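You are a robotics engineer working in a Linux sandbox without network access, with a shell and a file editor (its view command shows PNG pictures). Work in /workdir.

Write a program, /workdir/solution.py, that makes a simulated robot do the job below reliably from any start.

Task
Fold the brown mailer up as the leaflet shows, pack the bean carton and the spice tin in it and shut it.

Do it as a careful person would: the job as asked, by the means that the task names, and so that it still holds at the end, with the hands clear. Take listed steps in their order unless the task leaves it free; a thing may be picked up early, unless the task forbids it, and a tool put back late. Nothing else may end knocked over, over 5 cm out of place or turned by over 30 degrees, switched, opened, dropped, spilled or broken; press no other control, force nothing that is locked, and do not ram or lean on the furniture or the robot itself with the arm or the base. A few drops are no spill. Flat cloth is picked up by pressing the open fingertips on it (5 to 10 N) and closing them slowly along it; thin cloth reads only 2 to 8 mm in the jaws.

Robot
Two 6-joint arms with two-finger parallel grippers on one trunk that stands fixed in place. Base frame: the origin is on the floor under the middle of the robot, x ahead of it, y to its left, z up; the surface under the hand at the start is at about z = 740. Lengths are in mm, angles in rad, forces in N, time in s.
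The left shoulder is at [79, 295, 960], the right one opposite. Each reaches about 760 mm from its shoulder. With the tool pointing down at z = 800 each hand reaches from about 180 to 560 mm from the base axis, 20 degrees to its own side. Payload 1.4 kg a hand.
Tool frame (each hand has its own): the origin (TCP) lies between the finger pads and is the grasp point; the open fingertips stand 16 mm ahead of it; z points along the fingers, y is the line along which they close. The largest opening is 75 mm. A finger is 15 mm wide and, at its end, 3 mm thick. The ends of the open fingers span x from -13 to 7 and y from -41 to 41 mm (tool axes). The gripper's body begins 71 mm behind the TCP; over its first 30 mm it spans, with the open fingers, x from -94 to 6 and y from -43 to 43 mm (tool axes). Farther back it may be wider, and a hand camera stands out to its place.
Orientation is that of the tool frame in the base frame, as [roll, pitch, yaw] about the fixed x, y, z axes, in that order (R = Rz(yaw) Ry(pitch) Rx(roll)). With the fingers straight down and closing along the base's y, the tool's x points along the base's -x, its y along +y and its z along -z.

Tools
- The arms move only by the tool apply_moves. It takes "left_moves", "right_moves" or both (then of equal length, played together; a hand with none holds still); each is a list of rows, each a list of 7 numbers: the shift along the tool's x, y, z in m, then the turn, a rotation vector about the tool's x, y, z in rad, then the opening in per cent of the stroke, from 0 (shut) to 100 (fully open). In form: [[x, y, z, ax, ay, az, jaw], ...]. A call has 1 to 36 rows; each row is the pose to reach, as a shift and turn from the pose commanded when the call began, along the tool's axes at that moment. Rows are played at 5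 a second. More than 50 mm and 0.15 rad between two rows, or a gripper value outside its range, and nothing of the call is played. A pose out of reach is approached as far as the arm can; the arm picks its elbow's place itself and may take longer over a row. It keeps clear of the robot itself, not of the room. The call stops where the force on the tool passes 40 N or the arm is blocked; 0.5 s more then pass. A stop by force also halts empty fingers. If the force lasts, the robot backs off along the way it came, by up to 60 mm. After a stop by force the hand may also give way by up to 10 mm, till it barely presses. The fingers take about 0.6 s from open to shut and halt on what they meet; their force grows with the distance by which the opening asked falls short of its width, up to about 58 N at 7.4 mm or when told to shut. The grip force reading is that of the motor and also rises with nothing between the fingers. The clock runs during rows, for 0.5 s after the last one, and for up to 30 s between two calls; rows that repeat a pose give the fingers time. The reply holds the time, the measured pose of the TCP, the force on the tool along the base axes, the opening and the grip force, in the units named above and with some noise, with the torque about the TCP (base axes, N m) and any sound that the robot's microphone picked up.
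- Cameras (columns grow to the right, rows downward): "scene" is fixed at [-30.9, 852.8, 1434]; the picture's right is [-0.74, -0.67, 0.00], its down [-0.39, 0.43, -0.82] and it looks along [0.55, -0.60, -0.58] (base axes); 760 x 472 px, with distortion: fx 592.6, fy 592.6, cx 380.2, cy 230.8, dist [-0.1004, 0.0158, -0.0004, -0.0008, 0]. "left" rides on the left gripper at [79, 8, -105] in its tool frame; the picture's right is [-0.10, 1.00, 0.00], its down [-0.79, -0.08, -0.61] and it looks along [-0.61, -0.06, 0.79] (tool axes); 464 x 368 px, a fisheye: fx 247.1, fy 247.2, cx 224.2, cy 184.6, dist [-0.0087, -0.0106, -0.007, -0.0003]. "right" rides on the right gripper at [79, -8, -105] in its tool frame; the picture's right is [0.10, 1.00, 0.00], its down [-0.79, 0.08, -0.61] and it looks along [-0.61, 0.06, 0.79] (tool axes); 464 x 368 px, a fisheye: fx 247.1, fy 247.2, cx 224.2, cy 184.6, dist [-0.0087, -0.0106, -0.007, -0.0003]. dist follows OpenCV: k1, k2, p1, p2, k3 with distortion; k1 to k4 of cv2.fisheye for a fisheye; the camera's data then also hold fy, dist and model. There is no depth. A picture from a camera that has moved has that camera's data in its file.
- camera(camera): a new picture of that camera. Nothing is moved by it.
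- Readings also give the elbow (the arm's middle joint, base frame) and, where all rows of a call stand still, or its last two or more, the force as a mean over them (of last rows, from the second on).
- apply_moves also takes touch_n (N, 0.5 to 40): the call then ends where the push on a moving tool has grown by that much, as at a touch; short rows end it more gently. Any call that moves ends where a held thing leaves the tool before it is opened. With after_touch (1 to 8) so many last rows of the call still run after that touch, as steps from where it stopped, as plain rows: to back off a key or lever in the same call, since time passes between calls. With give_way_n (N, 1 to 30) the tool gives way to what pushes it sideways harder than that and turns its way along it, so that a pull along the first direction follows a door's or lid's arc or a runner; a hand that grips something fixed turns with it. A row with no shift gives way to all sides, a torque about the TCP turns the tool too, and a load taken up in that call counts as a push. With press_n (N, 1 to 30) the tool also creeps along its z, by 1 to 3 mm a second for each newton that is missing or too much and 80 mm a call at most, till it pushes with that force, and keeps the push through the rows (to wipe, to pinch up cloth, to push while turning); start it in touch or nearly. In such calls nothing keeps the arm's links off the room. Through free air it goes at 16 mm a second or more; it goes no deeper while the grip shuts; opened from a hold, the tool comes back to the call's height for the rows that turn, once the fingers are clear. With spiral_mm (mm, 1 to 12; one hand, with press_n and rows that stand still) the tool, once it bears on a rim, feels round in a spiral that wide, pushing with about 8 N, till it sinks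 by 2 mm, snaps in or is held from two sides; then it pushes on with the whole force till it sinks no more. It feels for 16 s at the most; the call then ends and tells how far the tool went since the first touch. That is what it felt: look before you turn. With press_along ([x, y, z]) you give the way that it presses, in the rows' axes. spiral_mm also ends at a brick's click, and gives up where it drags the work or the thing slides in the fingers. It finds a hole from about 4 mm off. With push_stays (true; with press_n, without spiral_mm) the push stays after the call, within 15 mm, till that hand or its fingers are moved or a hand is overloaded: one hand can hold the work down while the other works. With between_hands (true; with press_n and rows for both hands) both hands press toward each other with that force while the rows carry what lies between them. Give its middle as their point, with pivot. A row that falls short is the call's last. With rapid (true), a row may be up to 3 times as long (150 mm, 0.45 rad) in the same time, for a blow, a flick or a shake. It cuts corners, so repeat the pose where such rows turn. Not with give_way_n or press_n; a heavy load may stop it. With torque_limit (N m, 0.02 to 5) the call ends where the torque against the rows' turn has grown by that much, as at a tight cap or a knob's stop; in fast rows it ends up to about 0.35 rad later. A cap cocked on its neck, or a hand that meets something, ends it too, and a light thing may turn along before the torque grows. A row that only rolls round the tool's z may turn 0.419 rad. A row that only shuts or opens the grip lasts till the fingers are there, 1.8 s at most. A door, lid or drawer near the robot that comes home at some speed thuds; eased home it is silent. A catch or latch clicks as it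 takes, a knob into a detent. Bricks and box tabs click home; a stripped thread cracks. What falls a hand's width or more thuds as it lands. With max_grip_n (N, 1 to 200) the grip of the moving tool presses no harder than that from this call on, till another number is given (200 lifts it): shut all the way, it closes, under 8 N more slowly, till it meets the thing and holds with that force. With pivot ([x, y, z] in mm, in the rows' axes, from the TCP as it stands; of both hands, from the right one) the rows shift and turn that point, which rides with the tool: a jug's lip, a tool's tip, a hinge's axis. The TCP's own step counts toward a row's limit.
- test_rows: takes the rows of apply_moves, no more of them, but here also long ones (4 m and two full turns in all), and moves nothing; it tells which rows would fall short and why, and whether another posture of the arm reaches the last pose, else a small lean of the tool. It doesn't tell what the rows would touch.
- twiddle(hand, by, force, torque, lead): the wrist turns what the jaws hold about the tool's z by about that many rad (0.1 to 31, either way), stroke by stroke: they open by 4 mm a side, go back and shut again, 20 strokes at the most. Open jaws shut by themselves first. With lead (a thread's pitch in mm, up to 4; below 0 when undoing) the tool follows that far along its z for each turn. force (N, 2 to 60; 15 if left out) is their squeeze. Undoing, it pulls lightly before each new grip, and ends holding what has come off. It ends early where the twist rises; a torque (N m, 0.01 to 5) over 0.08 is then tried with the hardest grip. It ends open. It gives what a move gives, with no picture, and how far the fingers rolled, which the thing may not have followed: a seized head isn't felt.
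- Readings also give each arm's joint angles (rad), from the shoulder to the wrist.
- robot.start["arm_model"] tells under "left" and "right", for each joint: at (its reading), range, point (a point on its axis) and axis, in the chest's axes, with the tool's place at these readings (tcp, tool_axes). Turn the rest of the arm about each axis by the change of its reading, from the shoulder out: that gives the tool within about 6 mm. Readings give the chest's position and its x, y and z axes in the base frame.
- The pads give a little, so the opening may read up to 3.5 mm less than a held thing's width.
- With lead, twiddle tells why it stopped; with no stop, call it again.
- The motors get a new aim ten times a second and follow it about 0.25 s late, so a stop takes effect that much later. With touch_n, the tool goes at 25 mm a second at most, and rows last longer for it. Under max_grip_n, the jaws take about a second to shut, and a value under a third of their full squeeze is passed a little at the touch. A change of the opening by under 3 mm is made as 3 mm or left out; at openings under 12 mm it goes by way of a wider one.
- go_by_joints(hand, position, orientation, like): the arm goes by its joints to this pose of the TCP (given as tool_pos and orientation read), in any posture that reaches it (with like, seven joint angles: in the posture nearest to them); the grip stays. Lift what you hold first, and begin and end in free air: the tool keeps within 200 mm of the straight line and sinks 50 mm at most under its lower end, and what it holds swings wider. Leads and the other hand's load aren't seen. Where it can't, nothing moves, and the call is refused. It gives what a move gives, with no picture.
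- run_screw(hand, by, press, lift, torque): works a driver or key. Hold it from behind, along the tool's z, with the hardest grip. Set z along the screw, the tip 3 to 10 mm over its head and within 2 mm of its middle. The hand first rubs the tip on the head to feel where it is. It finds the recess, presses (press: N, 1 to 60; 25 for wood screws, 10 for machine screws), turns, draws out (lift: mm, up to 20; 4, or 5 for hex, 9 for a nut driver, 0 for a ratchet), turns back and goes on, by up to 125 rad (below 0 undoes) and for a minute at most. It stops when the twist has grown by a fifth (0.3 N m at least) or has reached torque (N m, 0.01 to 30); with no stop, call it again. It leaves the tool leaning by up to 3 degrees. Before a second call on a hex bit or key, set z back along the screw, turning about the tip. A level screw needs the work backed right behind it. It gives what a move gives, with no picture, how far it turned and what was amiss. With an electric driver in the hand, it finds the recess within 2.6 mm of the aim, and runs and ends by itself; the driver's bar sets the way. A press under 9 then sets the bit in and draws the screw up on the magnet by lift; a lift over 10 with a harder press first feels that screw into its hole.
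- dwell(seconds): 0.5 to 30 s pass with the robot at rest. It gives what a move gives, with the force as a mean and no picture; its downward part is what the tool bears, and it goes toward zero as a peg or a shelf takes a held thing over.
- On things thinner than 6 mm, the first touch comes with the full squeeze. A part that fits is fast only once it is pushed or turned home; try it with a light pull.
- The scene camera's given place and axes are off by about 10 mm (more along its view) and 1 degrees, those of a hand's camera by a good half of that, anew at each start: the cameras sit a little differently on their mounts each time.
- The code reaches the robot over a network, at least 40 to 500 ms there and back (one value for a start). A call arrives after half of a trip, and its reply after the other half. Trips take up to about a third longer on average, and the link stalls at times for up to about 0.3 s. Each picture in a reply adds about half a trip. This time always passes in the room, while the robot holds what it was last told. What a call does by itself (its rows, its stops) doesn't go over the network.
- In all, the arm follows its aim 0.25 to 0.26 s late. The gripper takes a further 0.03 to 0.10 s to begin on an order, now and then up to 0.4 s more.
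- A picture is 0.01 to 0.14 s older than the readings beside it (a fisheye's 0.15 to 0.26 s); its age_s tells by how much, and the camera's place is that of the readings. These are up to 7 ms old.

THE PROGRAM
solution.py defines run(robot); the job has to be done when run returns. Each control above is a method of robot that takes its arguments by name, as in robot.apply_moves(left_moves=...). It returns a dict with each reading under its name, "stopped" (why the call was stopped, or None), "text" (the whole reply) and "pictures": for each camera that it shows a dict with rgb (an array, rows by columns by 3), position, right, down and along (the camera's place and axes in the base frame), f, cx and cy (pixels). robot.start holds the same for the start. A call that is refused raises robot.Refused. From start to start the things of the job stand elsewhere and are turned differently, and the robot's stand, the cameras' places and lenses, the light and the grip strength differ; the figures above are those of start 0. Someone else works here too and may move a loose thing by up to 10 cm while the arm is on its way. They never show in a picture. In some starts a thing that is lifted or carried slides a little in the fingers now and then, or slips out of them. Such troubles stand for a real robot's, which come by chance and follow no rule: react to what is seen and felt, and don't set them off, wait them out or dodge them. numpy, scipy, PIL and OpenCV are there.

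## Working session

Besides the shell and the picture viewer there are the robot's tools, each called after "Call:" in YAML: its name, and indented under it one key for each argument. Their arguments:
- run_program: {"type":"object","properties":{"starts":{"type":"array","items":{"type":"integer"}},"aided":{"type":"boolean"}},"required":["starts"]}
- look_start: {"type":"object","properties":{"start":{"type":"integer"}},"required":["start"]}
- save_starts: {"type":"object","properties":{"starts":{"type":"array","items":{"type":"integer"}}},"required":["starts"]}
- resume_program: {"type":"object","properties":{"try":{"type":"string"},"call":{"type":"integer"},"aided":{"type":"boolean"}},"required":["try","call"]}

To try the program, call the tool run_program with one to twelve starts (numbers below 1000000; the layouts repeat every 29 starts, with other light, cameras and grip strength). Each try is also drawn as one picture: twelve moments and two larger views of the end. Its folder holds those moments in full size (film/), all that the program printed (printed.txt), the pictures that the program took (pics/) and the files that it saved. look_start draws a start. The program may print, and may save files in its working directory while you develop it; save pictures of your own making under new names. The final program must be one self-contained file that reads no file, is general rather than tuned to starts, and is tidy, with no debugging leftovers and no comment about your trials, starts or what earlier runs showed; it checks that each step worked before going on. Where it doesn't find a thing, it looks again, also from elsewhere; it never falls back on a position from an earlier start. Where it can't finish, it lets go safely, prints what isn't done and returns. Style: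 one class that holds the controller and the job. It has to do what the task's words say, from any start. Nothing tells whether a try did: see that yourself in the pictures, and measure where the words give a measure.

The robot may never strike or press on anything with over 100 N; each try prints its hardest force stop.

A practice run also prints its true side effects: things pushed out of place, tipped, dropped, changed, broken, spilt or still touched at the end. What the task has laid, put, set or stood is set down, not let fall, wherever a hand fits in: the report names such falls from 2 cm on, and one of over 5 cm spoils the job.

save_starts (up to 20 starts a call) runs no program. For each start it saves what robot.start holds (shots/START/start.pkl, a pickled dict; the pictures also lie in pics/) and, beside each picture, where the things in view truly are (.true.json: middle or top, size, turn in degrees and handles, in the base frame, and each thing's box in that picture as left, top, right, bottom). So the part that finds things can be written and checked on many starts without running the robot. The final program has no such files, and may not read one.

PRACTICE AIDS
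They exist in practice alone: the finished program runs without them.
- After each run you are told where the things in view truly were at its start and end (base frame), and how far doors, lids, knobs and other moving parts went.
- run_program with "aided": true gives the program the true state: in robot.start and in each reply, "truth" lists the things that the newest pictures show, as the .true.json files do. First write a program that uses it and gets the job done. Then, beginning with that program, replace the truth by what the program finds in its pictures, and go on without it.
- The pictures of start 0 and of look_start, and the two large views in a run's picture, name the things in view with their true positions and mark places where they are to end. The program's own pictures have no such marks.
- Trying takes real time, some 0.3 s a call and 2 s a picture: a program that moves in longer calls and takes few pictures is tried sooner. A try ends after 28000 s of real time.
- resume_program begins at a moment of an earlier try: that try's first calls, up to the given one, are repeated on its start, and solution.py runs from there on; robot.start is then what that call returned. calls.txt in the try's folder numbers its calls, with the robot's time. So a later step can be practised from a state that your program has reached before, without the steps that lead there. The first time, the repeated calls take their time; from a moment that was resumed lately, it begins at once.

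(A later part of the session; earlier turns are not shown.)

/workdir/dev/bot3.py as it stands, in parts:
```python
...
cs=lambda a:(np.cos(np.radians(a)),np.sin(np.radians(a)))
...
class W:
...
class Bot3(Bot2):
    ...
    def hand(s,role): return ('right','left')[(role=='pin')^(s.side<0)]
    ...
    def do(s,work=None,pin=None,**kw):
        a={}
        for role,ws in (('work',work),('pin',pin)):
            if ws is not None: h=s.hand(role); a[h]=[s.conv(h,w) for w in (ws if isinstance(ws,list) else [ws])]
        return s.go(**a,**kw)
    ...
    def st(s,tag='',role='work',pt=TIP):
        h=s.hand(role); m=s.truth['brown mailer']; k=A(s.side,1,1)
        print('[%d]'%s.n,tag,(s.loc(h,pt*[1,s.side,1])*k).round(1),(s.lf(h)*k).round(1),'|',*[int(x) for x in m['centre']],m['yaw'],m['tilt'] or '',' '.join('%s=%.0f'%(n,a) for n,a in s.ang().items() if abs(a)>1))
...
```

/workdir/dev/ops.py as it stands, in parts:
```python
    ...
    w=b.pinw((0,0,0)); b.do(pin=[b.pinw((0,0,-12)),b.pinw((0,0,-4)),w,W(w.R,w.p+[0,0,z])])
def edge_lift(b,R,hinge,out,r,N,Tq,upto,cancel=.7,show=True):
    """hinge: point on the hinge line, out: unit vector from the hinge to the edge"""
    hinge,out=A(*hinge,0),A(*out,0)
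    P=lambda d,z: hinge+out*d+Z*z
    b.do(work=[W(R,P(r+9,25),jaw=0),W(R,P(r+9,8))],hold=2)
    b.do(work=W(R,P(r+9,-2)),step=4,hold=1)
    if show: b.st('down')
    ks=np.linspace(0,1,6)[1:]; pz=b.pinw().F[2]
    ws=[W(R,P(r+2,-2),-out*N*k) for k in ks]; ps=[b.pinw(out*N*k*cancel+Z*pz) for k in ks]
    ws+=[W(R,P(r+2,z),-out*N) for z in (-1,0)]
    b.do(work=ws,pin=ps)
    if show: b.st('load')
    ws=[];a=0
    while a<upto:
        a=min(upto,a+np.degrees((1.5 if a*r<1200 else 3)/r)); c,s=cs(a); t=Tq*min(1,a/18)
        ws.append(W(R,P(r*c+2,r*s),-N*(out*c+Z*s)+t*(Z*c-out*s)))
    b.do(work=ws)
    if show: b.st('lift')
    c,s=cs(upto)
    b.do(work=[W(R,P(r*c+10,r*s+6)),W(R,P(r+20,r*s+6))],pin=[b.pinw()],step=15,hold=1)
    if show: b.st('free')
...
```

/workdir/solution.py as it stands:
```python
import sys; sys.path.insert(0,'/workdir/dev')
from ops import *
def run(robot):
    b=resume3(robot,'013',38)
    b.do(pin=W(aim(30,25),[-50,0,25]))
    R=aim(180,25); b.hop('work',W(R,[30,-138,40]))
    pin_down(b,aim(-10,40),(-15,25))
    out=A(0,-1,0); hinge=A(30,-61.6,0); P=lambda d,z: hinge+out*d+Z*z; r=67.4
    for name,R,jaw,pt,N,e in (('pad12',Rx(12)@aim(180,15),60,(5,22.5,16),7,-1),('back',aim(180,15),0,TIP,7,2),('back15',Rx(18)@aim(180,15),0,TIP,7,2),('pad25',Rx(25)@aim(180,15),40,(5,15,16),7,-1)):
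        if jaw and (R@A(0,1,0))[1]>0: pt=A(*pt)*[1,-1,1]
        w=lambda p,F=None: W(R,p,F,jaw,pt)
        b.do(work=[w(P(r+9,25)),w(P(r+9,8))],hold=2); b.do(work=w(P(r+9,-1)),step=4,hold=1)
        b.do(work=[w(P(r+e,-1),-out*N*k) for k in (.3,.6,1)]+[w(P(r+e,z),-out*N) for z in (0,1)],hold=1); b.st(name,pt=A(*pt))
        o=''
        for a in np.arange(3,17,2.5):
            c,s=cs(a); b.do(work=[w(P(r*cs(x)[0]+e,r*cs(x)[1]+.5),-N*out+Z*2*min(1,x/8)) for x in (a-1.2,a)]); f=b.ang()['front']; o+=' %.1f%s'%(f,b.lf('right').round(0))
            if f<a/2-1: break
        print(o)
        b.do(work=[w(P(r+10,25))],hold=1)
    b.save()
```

```bash
cd /workdir; python3 - <<'E'
s=open('dev/ops.py').read()
a=s.index('def edge_lift'); z=s.index('def fw')
s=s[:a]+'''def edge_lift(b,R,hinge,out,r,N,Tq,upto,cancel=.7,show=True,N0=.6,tries=3):
    """hinge: point on the hinge line, out: unit vector from the hinge to the edge"""
    hinge,out=A(*hinge,0),A(*out,0); h=b.hand('work'); k3=A(b.side,1,1)
    P=lambda d,z: hinge+out*d+Z*z
    for t_ in range(tries):
        b.do(work=[W(R,P(r+9,25),jaw=0),W(R,P(r+9,8))],hold=2)
        b.do(work=W(R,P(r+9,-1)),step=4,hold=1)
        if show: b.st('down')
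        ks=np.linspace(0,N0,4)[1:]; pz=b.pinw().F[2]
        ws=[W(R,P(r+2,-1),-out*N*k) for k in ks]; ps=[b.pinw(out*N*k*cancel+Z*pz) for k in ks]
        ws+=[W(R,P(r+2,z),-out*N*N0) for z in (0,1)]
        b.do(work=ws,pin=ps,hold=1)
        if show: b.st('load')
        ws=[];ps=[];a=0
        while a<upto:
            a=min(upto,a+np.degrees((1.5 if a*r<1200 else 3)/r)); c,s=cs(a); t=Tq*min(1,a/18); n=N*min(1,N0+(1-N0)*a/12)
            ws.append(W(R,P(r*c+2,r*s+.5),-n*(out*c+Z*s)+t*(Z*c-out*s))); ps.append(b.pinw(out*n*c*cancel+Z*pz))
        b.do(work=ws,pin=ps)
        if show: b.st('lift')
        c,s=cs(upto); ok=(b.loc(h)*k3-P(r*c,r*s))@out>-10
        b.do(work=[W(R,P(r*c+10,r*s+6)),W(R,P(r+20,r*s+6))],pin=[b.pinw()],step=15,hold=1)
        if show: b.st('free')
        if ok: return True
'''+s[z:]
open('dev/ops.py','w').write(s)
E
sed -i 's/R=aim(180,25); b.hop/R=aim(180,15); b.hop/; s/67.4,16,5.5,50/67.4,13,5.5,50/' solution.py
```

```text
(no output)
```

Call:
resume_program:
  try: "013_start12"
  call: 38
  aided: true

```text
start 12: the program ran to its end; ended at 102 s after 31 calls; force stops 0; side effects: sampler is still touched; picture: runs/031_start12/film.png
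truly, at the start (base frame, mm): brown mailer middle [376.0, -12.0, 741.0], turned -94.0 degrees; bean carton middle [499.0, 350.0, 751.0], turned -21.0 degrees; brown mailer inside top [380.0, -13.0, 743.0], turned -94.0 degrees; spice tin middle [559.0, -252.0, 749.0], turned -167.0 degrees; brown mailer right inner wall middle [361.0, -223.0, 741.0], turned to 0.0 degrees (shut 90.0, open 0.0); brown mailer right wall top middle [364.0, -187.0, 741.0], turned to 0.0 degrees (shut 90.0, open 0.0); brown mailer right outer wall middle [367.0, -149.0, 741.0], turned to 0.0 degrees (shut 90.0, open 0.0); brown mailer right front ear middle [273.0, -133.0, 741.0], turned to -0.0 degrees (shut 90.0, open 0.0); brown mailer left inner wall middle [391.0, 199.0, 741.0], turned to 0.0 degrees (shut 90.0, open 0.0); brown mailer right back ear middle [461.0, -146.0, 741.0], turned to 0.0 degrees (shut 90.0, open 0.0); brown mailer left wall top middle [388.0, 162.0, 741.0], turned to 0.0 degrees (shut 90.0, open 0.0); brown mailer left front ear middle [291.0, 122.0, 741.0], turned to -0.0 degrees (shut 90.0, open 0.0)
truly, at the end (base frame, mm): brown mailer middle [378.0, -12.0, 741.0], turned -94.0 degrees; bean carton middle [499.0, 350.0, 751.0], turned -21.0 degrees; brown mailer inside top [382.0, -12.0, 743.0], turned -94.0 degrees; spice tin middle [559.0, -252.0, 749.0], turned -167.0 degrees; brown mailer back wall middle [474.0, -18.0, 741.0], turned to 0.0 degrees (shut 90.0, open 0.0); brown mailer front wall middle [283.0, -6.0, 742.0], turned to 0.0 degrees (shut 90.0, open 0.0); brown mailer left outer wall middle [386.0, 125.0, 742.0], turned to 0.0 degrees (shut 90.0, open 0.0); brown mailer left back ear middle [480.0, 109.0, 742.0], turned to 0.0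 degrees (shut 90.0, open 0.0); brown mailer right front ear middle [276.0, -134.0, 742.0], turned to 0.0 degrees (shut 90.0, open 0.0); brown mailer left wall top middle [389.0, 162.0, 742.0], turned to -0.0 degrees (shut 90.0, open 0.0); brown mailer left front ear middle [292.0, 121.0, 742.0], turned to 0.0 degrees (shut 90.0, open 0.0); brown mailer lid middle [567.0, -24.0, 741.0], turned to -0.0 degrees (shut 90.0, open 0.0); brown mailer right outer wall middle [370.0, -149.0, 742.0], turned to 0.0 degrees (shut 90.0, open 0.0); brown mailer right back ear middle [464.0, -145.0, 742.0], turned to 0.0 degrees (shut 90.0, open 0.0); brown mailer left inner wall middle [391.0, 199.0, 742.0], turned to -0.0 degrees (shut 90.0, open 0.0); brown mailer left lid wing middle [575.0, 93.0, 742.0], turned to 0.0 degrees (shut 90.0, open 0.0)
truly, parts that move: brown mailer right inner wall turns from 90 (shut) to 0 (open) degrees: 0 at the start, 0 to 0 on the way, -0 at the end; brown mailer right wall top turns from 90 (shut) to 0 (open) degrees: 0 at the start, 0 to 0 on the way, 0 at the end; brown mailer right outer wall turns from 90 (shut) to 0 (open) degrees: 0 at the start, 0 to 0 on the way, 0 at the end; brown mailer right front ear turns from 90 (shut) to 0 (open) degrees: -0 at the start, -0 to -0 on the way, 0 at the end; brown mailer left inner wall turns from 90 (shut) to 0 (open) degrees: 0 at the start, 0 to 0 on the way, -0 at the end; brown mailer right back ear turns from 90 (shut) to 0 (open) degrees: 0 at the start, 0 to 0 on the way, 0 at the end; brown mailer left wall top turns from 90 (shut) to 0 (open) degrees: 0 at the start, 0 to 0 on the way, -0 at the end; brown mailer left front ear turns from 90 (shut) to 0 (open) degrees: -0 at the start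, -0 to -0 on the way, 0 at the end
[45] pad12 [  31.1 -127.     1.7] [ 1.5 -5.8  2.5] | 377 -12 741 -94.0  
 0.7[ 2. -5. -2.] 2.8[ 0. -4. -3.] 0.9[ 0. -1. -2.]
[52] back [  31.2 -128.6    0.8] [ 0.6 -6.3 -1.1] | 377 -12 741 -94.0  
 2.3[-0. -5. -3.] 4.8[ 0. -5. -4.] 8.3[-2. -4. -4.] 9.2[ 0. -4. -4.] 11.4[-0. -6. -5.] 0.0[-1. -0. -2.]
  [60] ["right hand out of reach, approached as far as the arm can: row 4 (row 4: the arm would meet the robot's body; "]
  [61] ["right hand out of reach, approached as far as the arm can: row 2 (row 2: the arm would meet the robot's body; "]
[62] back15 [  28.2 -116.4   31.8] [-0.5  0.1 -2.3] | 378 -12 741 -94.0  
 0.0[-2. -0. -2.]
[67] pad25 [  28.5 -114.6   31.9] [ 0.  -0.4 -1.7] | 378 -12 741 -94.0  
 0.0[-0. -0. -2.]
```

```bash
cd /workdir; ls; ls dev runs; cat dev/lib.py
```

```text
dev
pics
runs
shots
solution.py
start0
tmp
dev:
__pycache__
bot2.py
bot3.py
box.py
cal.py
coll.py
lib.py
mont.py
ops.py
spheres.npy
vis.py

runs:
003_start12
004_start12
005_start12
006_start12
007_start12
008_start12
009_start12
010_start12
011_start10
011_start12
012_start12
013_start12
014_start12
015_start12
016_start12
017_start12
018_start12
019_start12
020_start12
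021_start12
022_start12
023_start12
024_start12
025_start12
026_start12
027_start12
028_start12
029_start12
030_start12
031_start12
import numpy as np, pickle, time, cv2
from scipy.spatial.transform import Rotation as Rot
np.set_printoptions(precision=2,suppress=True,linewidth=160)
A=lambda *a: np.array(a,float)
def unit(v): v=np.asarray(v,float); return v/np.linalg.norm(v)
def rv(v): return cv2.Rodrigues(np.asarray(v,float))[0]
def logr(R): return Rot.from_matrix(R).as_rotvec()
def rpy2R(o): return Rot.from_euler('xyz',o).as_matrix()
def R2rpy(R): return Rot.from_matrix(R).as_euler('xyz')
def Rz(d): return rv([0,0,np.radians(d)])
def Rx(d): return rv([np.radians(d),0,0])
def Ry(d): return rv([0,np.radians(d),0])
DOWN=np.diag([-1.,1,-1])
def T(R=None,p=None):
    M=np.eye(4)
    if R is not None: M[:3,:3]=R
    if p is not None: M[:3,3]=p
    return M
inv=np.linalg.inv
def tool(z,x):
    z=unit(z); x=np.asarray(x,float); x=unit(x-z*(x@z)); return np.c_[x,np.cross(z,x),z]
J=[0,1,3,4,5,6]
class Kin:
    def __init__(s,m,chest=(0,0,960)):
        s.at=np.array(m['at'])[J]; s.rng=np.array(m['range'])[J]
        s.pt=np.array(m['point'])[J]+chest; s.ax=np.array([unit(m['axis'][j]) for j in J])
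        U,_,V=np.linalg.svd(np.array(m['tool_axes']).T)
        s.T0=T(U@V,np.array(m['tcp'])+chest)
    def fk(s,q,jac=False,links=False):
        M=np.eye(4); ax=[];pt=[];L=[]
        for i in range(6):
            ax.append(M[:3,:3]@s.ax[i]); pt.append(M[:3,:3]@s.pt[i]+M[:3,3])
            R=rv(s.ax[i]*(q[i]-s.at[i])); M=M@T(R,s.pt[i]-R@s.pt[i])
        M=M@s.T0
        if links: return M,np.array(pt),np.array(ax)
        if not jac: return M
        ax=np.array(ax);pt=np.array(pt)
        return M,np.r_[np.cross(ax,M[:3,3]-pt).T,ax.T]
    def ik(s,G,q=None,n=60):
        if q is None:
            q=A(0,.7,1.4,1.,1.57,0)
            d=G[:2,3]-s.pt[0,:2]; q[0]=np.arctan2(d[1],d[0])*s.ax[0,2]
        q=q.copy(); W=A(1,1,1,200,200,200)
        for i in range(n):
            M,Jm=s.fk(q,True); e=np.r_[G[:3,3]-M[:3,3],logr(G[:3,:3]@M[:3,:3].T)]*W
            if np.linalg.norm(e)<.05: break
            Jm=Jm*W[:,None]
            dq=np.linalg.solve(Jm.T@Jm+25*np.eye(6),Jm.T@e); dq*=min(1,.4/np.abs(dq).max())
            q=np.clip(q+dq,s.rng[:,0],s.rng[:,1])
        return q,np.linalg.norm(e)
def project(pic,Pc):
    Pc=np.asarray(Pc,float); d=pic['dist']
    if pic['model']=='fisheye':
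        r=np.hypot(Pc[...,0],Pc[...,1])+1e-9; th=np.arctan2(r,Pc[...,2]); t2=th*th
        k=th*(1+t2*(d[0]+t2*(d[1]+t2*(d[2]+t2*d[3]))))/r
        return np.stack([pic['f']*k*Pc[...,0]+pic['cx'],pic['fy']*k*Pc[...,1]+pic['cy']],-1)
    x=Pc[...,0]/Pc[...,2];y=Pc[...,1]/Pc[...,2];r2=x*x+y*y;k=1+r2*(d[0]+r2*(d[1]+r2*d[4]))
    return np.stack([pic['f']*(x*k+2*d[2]*x*y+d[3]*(r2+2*x*x))+pic['cx'],pic['fy']*(y*k+d[2]*(r2+2*y*y)+2*d[3]*x*y)+pic['cy']],-1)
def rays(pic,uv):
    uv=np.asarray(uv,float); x=(uv[...,0]-pic['cx'])/pic['f'];y=(uv[...,1]-pic['cy'])/pic['fy'];d=pic['dist']
    if pic['model']=='fisheye':
        td=np.hypot(x,y)+1e-9; th=td.copy()
        for _ in range(8): t2=th*th; th=td/(1+t2*(d[0]+t2*(d[1]+t2*(d[2]+t2*d[3]))))
        return np.stack([np.sin(th)*x/td,np.sin(th)*y/td,np.cos(th)],-1)
    a,b=x.copy(),y.copy()
    for _ in range(8):
        r2=a*a+b*b;k=1+r2*(d[0]+r2*(d[1]+r2*d[4]))
        a,b=(x-2*d[2]*a*b-d[3]*(r2+2*a*a))/k,(y-d[2]*(r2+2*b*b)-2*d[3]*a*b)/k
    v=np.stack([a,b,np.ones_like(a)],-1); return v/np.linalg.norm(v,axis=-1,keepdims=True)
def camT(pic):
    U,_,V=np.linalg.svd(np.c_[pic['right'],pic['down'],pic['along']]); return T(U@V,pic['position'])
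def xf(M,P): return np.asarray(P,float)@M[:3,:3].T+M[:3,3]
class Bot:
    def __init__(s,robot):
        s.r=robot; s.last=robot.start; s.log=[]; s.truth={}; s.n=0
        if 'arm_model' in robot.start: am=robot.start['arm_model']
        else: am=pickle.load(open('/workdir/shots/0/start.pkl','rb'))['arm_model']
        s.kin={h:Kin(am[h]) for h in ('left','right')}
        s.cmd={h:s.pose(h) for h in s.kin}; s.jaw={h:min(100,s.last[h+'_finger_gap']/.75) for h in s.kin}
        s.note(robot.start,'start',{})
    def note(s,r,name,kw):
        for t in r.get('truth',[]) or []: s.truth[t['name'].replace('brown mailer ','')]=t
        if 't' in r: s.last=r
        s.log.append((name,kw,r,{h:s.cmd[h].copy() for h in s.cmd}))
    def call(s,name,**kw):
        r=getattr(s.r,name)(**kw); s.n+=1; s.note(r,name,kw); return r
    def save(s,n='log.pkl'): pickle.dump(s.log,open(n,'wb'))
    def pose(s,h): return T(rpy2R(s.last[h+'_orientation']),s.last[h+'_tool_pos'])
    def q(s,h): return np.array(s.last[h+'_joint angles'])[J]
    def force(s,h): return np.array(s.last.get(h+'_mean force',s.last[h+'_wrist_force']))
    def pic(s,c): return s.call('camera',camera=c)['pictures'][c]
    def dwell(s,t=.5): return s.call('dwell',seconds=t)
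    def joint(s,h,G):
        r=s.call('go_by_joints',hand=h,position=list(G[:3,3]),orientation=list(R2rpy(G[:3,:3]))); s.cmd[h]=G.copy(); s.log[-1][3][h]=G.copy(); return r
    def path(s,h,goals,step,ang):
        out=[];cur=s.cmd[h];j=s.jaw[h]
        for g in goals:
            if isinstance(g,tuple): G,j2=g
            else: G,j2=g,j
            if G is None: G=cur
            w=logr(cur[:3,:3].T@G[:3,:3]); d=G[:3,3]-cur[:3,3]
            n=max(1,int(np.ceil(max(np.linalg.norm(d)/step,np.linalg.norm(w)/ang)-1e-6)))
            for i in range(1,n+1): out.append((T(cur[:3,:3]@rv(w*i/n),cur[:3,3]+d*i/n),j+(j2-j)*i/n))
            cur=G;j=j2
        return out
    def move(s,left=None,right=None,step=30,ang=.14,hold=0,**kw):
        P={h:s.path(h,g if isinstance(g,list) else [g],step,ang) for h,g in (('left',left),('right',right)) if g is not None}
        n=max(len(p) for p in P.values())+hold
        for h in P: P[h]+=[P[h][-1]]*(n-len(P[h]))
        for k in range(0,n,36):
            a={}
            for h in P:
                C=inv(s.cmd[h]); a[h+'_moves']=[[*((C@G)[:3,3]/1000),*logr((C@G)[:3,:3]),float(np.clip(j,0,100))] for G,j in P[h][k:k+36]]
                a[h+'_moves']=[[float(x) for x in r] for r in a[h+'_moves']]
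            r=s.call('apply_moves',**a,**kw)
            for h in P:
                seg=P[h][k:k+36]
                if r['stopped']:
                    pts=[s.cmd[h]]+[G for G,_ in seg]; m=s.pose(h); best=None
                    for a0,b0 in zip(pts,pts[1:]):
                        d=b0[:3,3]-a0[:3,3]; t=np.clip((m[:3,3]-a0[:3,3])@d/max(d@d,1e-9),0,1); p=a0[:3,3]+t*d; e=np.linalg.norm(p-m[:3,3])
                        if best is None or e<best[0]: best=(e,T(a0[:3,:3]@rv(t*logr(a0[:3,:3].T@b0[:3,:3])),p))
                    s.cmd[h]=best[1]
                else: s.cmd[h]=seg[-1][0]
                s.jaw[h]=seg[-1][1]
            s.log[-1]=s.log[-1][:3]+({h:s.cmd[h].copy() for h in s.cmd},)
            extra=[l for l in r['text'].split('\n') if not l.startswith(('t:','left_','right_','chest','left joints','right joints'))]
            if extra: print('  [%d]'%s.n,[e[:110] for e in extra])
            if r['stopped']: break
        return r
    def by(s,h,d): return T(s.cmd[h][:3,:3],s.cmd[h][:3,3]+d)
    def show(s,tag='',hands=('left','right')):
        o='[%d] %s'%(s.n,tag)
        for h in hands: o+=' %s p%s e%s F%s'%(h[0],np.round(s.pose(h)[:3,3],1),np.round(s.pose(h)[:3,3]-s.cmd[h][:3,3],1),np.round(s.force(h),1))
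        print(o)
    def angles(s):
        m=s.truth.get('brown mailer',{})
        print('   ',m.get('centre'),m.get('yaw'),m.get('tilt'),{''.join(w[0] for w in n.split()):t['now'] for n,t in s.truth.items() if 'now' in t and abs(t['now'])>0.5})
def aim(az,tilt,roll=0):
    """fingers point to azimuth az, tilted from straight down; roll 0: camera side below/behind"""
    return Rz(az)@Ry(-tilt)@DOWN@Rz(roll)
TIP=A(5,0,16)
def at(R,p,pt=TIP): return T(R,np.asarray(p,float)-R@pt)
def boxT(b):
    m=b.truth['brown mailer']; return T(Rz(m['yaw']),[*m['centre'][:2],740])
def tip(b,h,pt=TIP): return xf(b.pose(h),pt)
import glob
def resume(robot,run,call):
    L=pickle.load(open(glob.glob('/workdir/runs/%s*/log.pkl'%run)[0],'rb'))[:call+1]
    assert len(L)==call+1
    b=Bot.__new__(Bot); b.r=robot; b.truth={}; b.n=call; b.log=[]
    b.kin={h:Kin(L[0][2]['arm_model'][h]) for h in ('left','right')}; b.jaw={'left':100,'right':100}
    for n,kw,r,c in L:
        b.cmd=c; b.note(r,n,kw)
        for h in b.jaw:
            if h+'_moves' in kw: b.jaw[h]=kw[h+'_moves'][-1][6]
    b.cmd={h:c[h].copy() for h in c}
    return b
```

```bash
cd /workdir; cat dev/bot2.py; cat dev/bot3.py; cat dev/ops.py; cat runs/029_start12/solution.py
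```

```text
from cal import *
Z=A(0,0,1)
class Bot2(Bot):
    def setup(s):
        st=s.log[0][2]
        s.cal={h:Cal(s.kin[h],inv(T(rpy2R(st[h+'_orientation']),st[h+'_tool_pos']))@camT(st['pictures'][h])) for h in s.kin}
        s.fix={h:np.eye(4) for h in s.kin}
    def tocmd(s,h,G):
        G=inv(s.fix[h])@G; q,e=s.kin[h].ik(G,s.q(h))
        if e>1: q,e=s.kin[h].ik(G)
        if e>1: print('   unreachable',h,G[:3,3],round(e,1),q)
        return s.kin[h].fk(q-s.cal[h].dq)@inv(s.kin[h].fk(q))@G
    def true(s,h): return s.fix[h]@s.cal[h].true(s.pose(h),s.q(h))
    def goal(s,h):
        q,e=s.kin[h].ik(s.cmd[h],s.q(h)); return s.fix[h]@s.cal[h].true(s.cmd[h],q)
    def go(s,left=None,right=None,**kw):
        a={}
        for h,g in (('left',left),('right',right)):
            if g is None: continue
            cv=lambda G: None if G is None else s.tocmd(h,s.M@G)
            a[h]=[(cv(x[0]),x[1]) if isinstance(x,tuple) else cv(x) for x in (g if isinstance(g,list) else [g])]
        return s.move(**a,**kw)
    def jump(s,h,G): return s.joint(h,s.tocmd(h,s.M@G))
    def loc(s,h,pt=TIP): return xf(inv(s.M)@s.true(h),pt)
    def lgoal(s,h): return inv(s.M)@s.goal(h)
    def lby(s,h,d): return T(None,d)@s.lgoal(h)
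    def lf(s,h): return s.M[:3,:3].T@s.force(h)
    def cam(s,h,pic): return s.fix[h]@s.cal[h].cam(pic,s.q(h))
    def look(s,h,pt=TIP,fix=False):
        pic=s.pic(h); C,k,e=fit_flat(pic,inv(s.cam(h,pic))@s.M,wins=(12,6,3,3))
        tool=inv(C)@inv(twist(s.cal[h].mx)@s.cal[h].nominal)
        d=xf(tool,pt)-s.loc(h,pt)
        if fix: s.fix[h]=T(None,s.M[:3,:3]@d)@s.fix[h]
        return xf(tool,pt),d,k
    def calibrate(s):
        M=boxT(s); obs={h:[] for h in s.kin}; op={h:[] for h in s.kin}; s.M=np.eye(4)
        for h,sg in (('left',1),('right',-1)):
            home=s.cmd[h].copy()
            for p,az,tl in [((330,100,930),-20,-5),((400,60,860),-90,0),((300,20,850),0,10),((420,100,870),20,-15),((350,30,880),-70,-5)]:
                s.joint(h,T(aim(sg*az,tl),A(*p)*[1,sg,1])); s.move(**{h:(None,100)},hold=2); pic=s.pic(h)
                C,k,e=fit_flat(pic,inv(camT(pic))@M,wins=(36,24,12,6,3,3)); op[h].append(pic)
                if k>120: obs[h].append((pic,s.q(h),C,flat_info(pic,C)))
            s.joint(h,T(aim(0,0),[300,sg*280,900]))
        s.M,r=bundle(s.cal,obs,{h:mount_obs(op[h],s.cal[h].nominal) for h in s.kin},M)
        for h in s.kin: print(h,len(obs[h]),np.degrees(s.cal[h].dq),s.cal[h].mx)
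        print((inv(M)@s.M)[:3,3])
    def note(s,r,name,kw):
        Bot.note(s,r,name,kw)
    def save(s):
        Bot.save(s); pickle.dump((s.cal,s.M,s.fix),open('state.pkl','wb'))
def resume2(robot,run,call):
    b=resume(robot,run,call); b.__class__=Bot2
    b.cal,b.M,b.fix=pickle.load(open(glob.glob('/workdir/runs/%s*/state.pkl'%run)[0],'rb')); return b
def la(az,tilt=0,roll=0):
    """orientation in the box frame; az 90 = fingers lean to the back, camera on the front side"""
    return aim(az,tilt,roll)
KQ=A(300,330,330,16,16,9)
def _push(s,h,G,F,pt=TIP):
    """pose to command so that the point pt of the tool at G pushes with F (box frame)"""
    W=s.M@G; q,e=s.kin[h].ik(W,s.q(h)); M,Jm=s.kin[h].fk(q,True); F=s.M[:3,:3]@np.asarray(F,float)
    tau=Jm.T@np.r_[F,np.cross(W[:3,:3]@pt,F)]/1000
    return inv(s.M)@s.kin[h].fk(q+tau/KQ)@inv(M)@W
Bot2.push=_push
from bot2 import *
import box as BX
SM=np.diag([-1.,1,1,1]); ST=np.diag([1.,-1,1,1])
cs=lambda a:(np.cos(np.radians(a)),np.sin(np.radians(a)))
NAMES={'front wall':'front','back wall':'back','lid':'lid','tuck flap':'tuck'}
for s,S in (('right','R'),('left','L')):
    for a,c in (('front ear','fear'),('back ear','bear'),('lid wing','wing'),('outer wall','outer'),('wall top','top'),('inner wall','inner')): NAMES[s+' '+a]=c+S
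class W:
    def __init__(s,R,p,F=None,jaw=None,pt=TIP): s.R,s.p,s.F,s.jaw,s.pt=R,A(*p),F,jaw,A(*pt); s.G=at(R,p,s.pt)
class Bot3(Bot2):
    side=1
    def hand(s,role): return ('right','left')[(role=='pin')^(s.side<0)]
    def conv(s,h,w):
        G,F,pt=w.G,w.F,w.pt
        if s.side<0: G=SM@G@ST; pt=pt*[1,-1,1]; F=None if F is None else A(*F)*[-1,1,1]
        if F is not None: G=s.push(h,G,F,pt)
        return G if w.jaw is None else (G,w.jaw)
    def do(s,work=None,pin=None,**kw):
        a={}
        for role,ws in (('work',work),('pin',pin)):
            if ws is not None: h=s.hand(role); a[h]=[s.conv(h,w) for w in (ws if isinstance(ws,list) else [ws])]
        return s.go(**a,**kw)
    def hop(s,role,w): h=s.hand(role); G=s.conv(h,w); return s.jump(h,G[0] if isinstance(G,tuple) else G)
    def ang(s): return {NAMES[n]:t['now'] for n,t in s.truth.items() if n in NAMES}
    def tM(s):
        t=s.truth['brown mailer']; return T(Rz(t['yaw']),[*t['centre'][:2],740])
    def retrack(s):
        if not hasattr(s,'off'):
            t=[t for t in s.log[0][2]['truth'] if t['name']=='brown mailer'][0]; s.off=s.M0@inv(T(Rz(t['yaw']),[*t['centre'][:2],740]))
        s.M=s.off@s.tM()
    def st(s,tag='',role='work',pt=TIP):
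        h=s.hand(role); m=s.truth['brown mailer']; k=A(s.side,1,1)
        print('[%d]'%s.n,tag,(s.loc(h,pt*[1,s.side,1])*k).round(1),(s.lf(h)*k).round(1),'|',*[int(x) for x in m['centre']],m['yaw'],m['tilt'] or '',' '.join('%s=%.0f'%(n,a) for n,a in s.ang().items() if abs(a)>1))
    def save(s):
        Bot.save(s); pickle.dump((s.cal,s.M0,s.fix),open('state.pkl','wb'))
def resume3(robot,run,call):
    b=resume2(robot,run,call); b.__class__=Bot3; b.M0=b.M.copy(); b.fix={h:np.eye(4) for h in b.fix}; b.retrack(); return b
def chk(tag,M,ang,work=None,pin=None,side=1):
    o=''
    Gs={}
    for role,w in (('work',work),('pin',pin)):
        if w is None: continue
        h=('right','left')[(role=='pin')^(side<0)]; G=w.G if side>0 else SM@w.G@ST; Gs[h]=G
        a=ang if side>0 else {k[:-1]+{'R':'L','L':'R'}.get(k[-1],k[-1]):v for k,v in ang.items()}
        r=BX.check(h,G,w.jaw or 0,a,M); o+='  %s: %s'%(role,r) if r else ''
    if len(Gs)==2:
        g=BX.gap(Gs['left'],Gs['right'],M,*([pin.jaw or 0,work.jaw or 0][::side]))
        if g<25: o+='  GAP %d'%g
    print(tag,o)
from bot3 import *
def pin_down(b,R,p,N=25,jaw=0):
    x,y=p; b.pinw=lambda F=(0,0,-N): W(R,[x,y,1.5],F)
    b.do(pin=[W(R,[x,y,20],jaw=jaw),W(R,[x,y,8])],hold=2)
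    b.do(pin=[b.pinw((0,0,-N*k)) for k in (0,.15,.3,.5,.75,1)],hold=1)
def pin_up(b,z=25):
    w=b.pinw((0,0,0)); b.do(pin=[b.pinw((0,0,-12)),b.pinw((0,0,-4)),w,W(w.R,w.p+[0,0,z])])
def edge_lift(b,R,hinge,out,r,N,Tq,upto,cancel=.7,show=True,N0=.6,tries=3):
    """hinge: point on the hinge line, out: unit vector from the hinge to the edge"""
    hinge,out=A(*hinge,0),A(*out,0); h=b.hand('work'); k3=A(b.side,1,1)
    P=lambda d,z: hinge+out*d+Z*z
    for t_ in range(tries):
        b.do(work=[W(R,P(r+9,25),jaw=0),W(R,P(r+9,8))],hold=2)
        b.do(work=W(R,P(r+9,-1)),step=4,hold=1)
        if show: b.st('down')
        ks=np.linspace(0,N0,4)[1:]; pz=b.pinw().F[2]
        ws=[W(R,P(r+2,-1),-out*N*k) for k in ks]; ps=[b.pinw(out*N*k*cancel+Z*pz) for k in ks]
        ws+=[W(R,P(r+2,z),-out*N*N0) for z in (0,1)]
        b.do(work=ws,pin=ps,hold=1)
        if show: b.st('load')
        ws=[];ps=[];a=0
        while a<upto:
            a=min(upto,a+np.degrees((1.5 if a*r<1200 else 3)/r)); c,s=cs(a); t=Tq*min(1,a/18); n=N*min(1,N0+(1-N0)*a/12)
            ws.append(W(R,P(r*c+2,r*s+.5),-n*(out*c+Z*s)+t*(Z*c-out*s))); ps.append(b.pinw(out*n*c*cancel+Z*pz))
        b.do(work=ws,pin=ps)
        if show: b.st('lift')
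        c,s=cs(upto); ok=(b.loc(h)*k3-P(r*c,r*s))@out>-10
        b.do(work=[W(R,P(r*c+10,r*s+6)),W(R,P(r+20,r*s+6))],pin=[b.pinw()],step=15,hold=1)
        if show: b.st('free')
        if ok: return True
def fw(a,X=75,R=aim(180,30),Tq=0):
    c,s=cs(a)
    p=A(X,-61.6-67.4*c-1.5*s-6.5,1.5+67.4*s-1.5*c-13) if a<=80 else A(X,-61.6-55*c-4.5*s,1.5+55*s-1.5*c)
    return W(R,p,Tq*A(0,s,c))
import sys; sys.path.insert(0,'/workdir/dev')
from ops import *
def run(robot):
    b=resume3(robot,'013',38)
    b.do(pin=W(aim(30,25),[-50,0,25]))
    R=aim(180,25); b.hop('work',W(R,[22,-138,40]))
    pin_down(b,aim(-10,40),(-25,30))
    edge_lift(b,R,(22,-61.6),(0,-1),67.4,16,5.5,50)
    b.save()
    if b.ang()['front']<15: return
    b.do(work=W(aim(180,30),[75,-145,12]),hold=1)
    for top in (90,110,130,150,165):
        b.do(work=[fw(a,Tq=min(5.5,(a-20)/10)) for a in np.arange(25,top+1,5)],hold=2); b.st(top)
        b.do(work=[fw(a) for a in np.arange(top-10,24,-10)],hold=1); b.st('rest')
    b.dwell(15); b.st('later')
    b.save()
```

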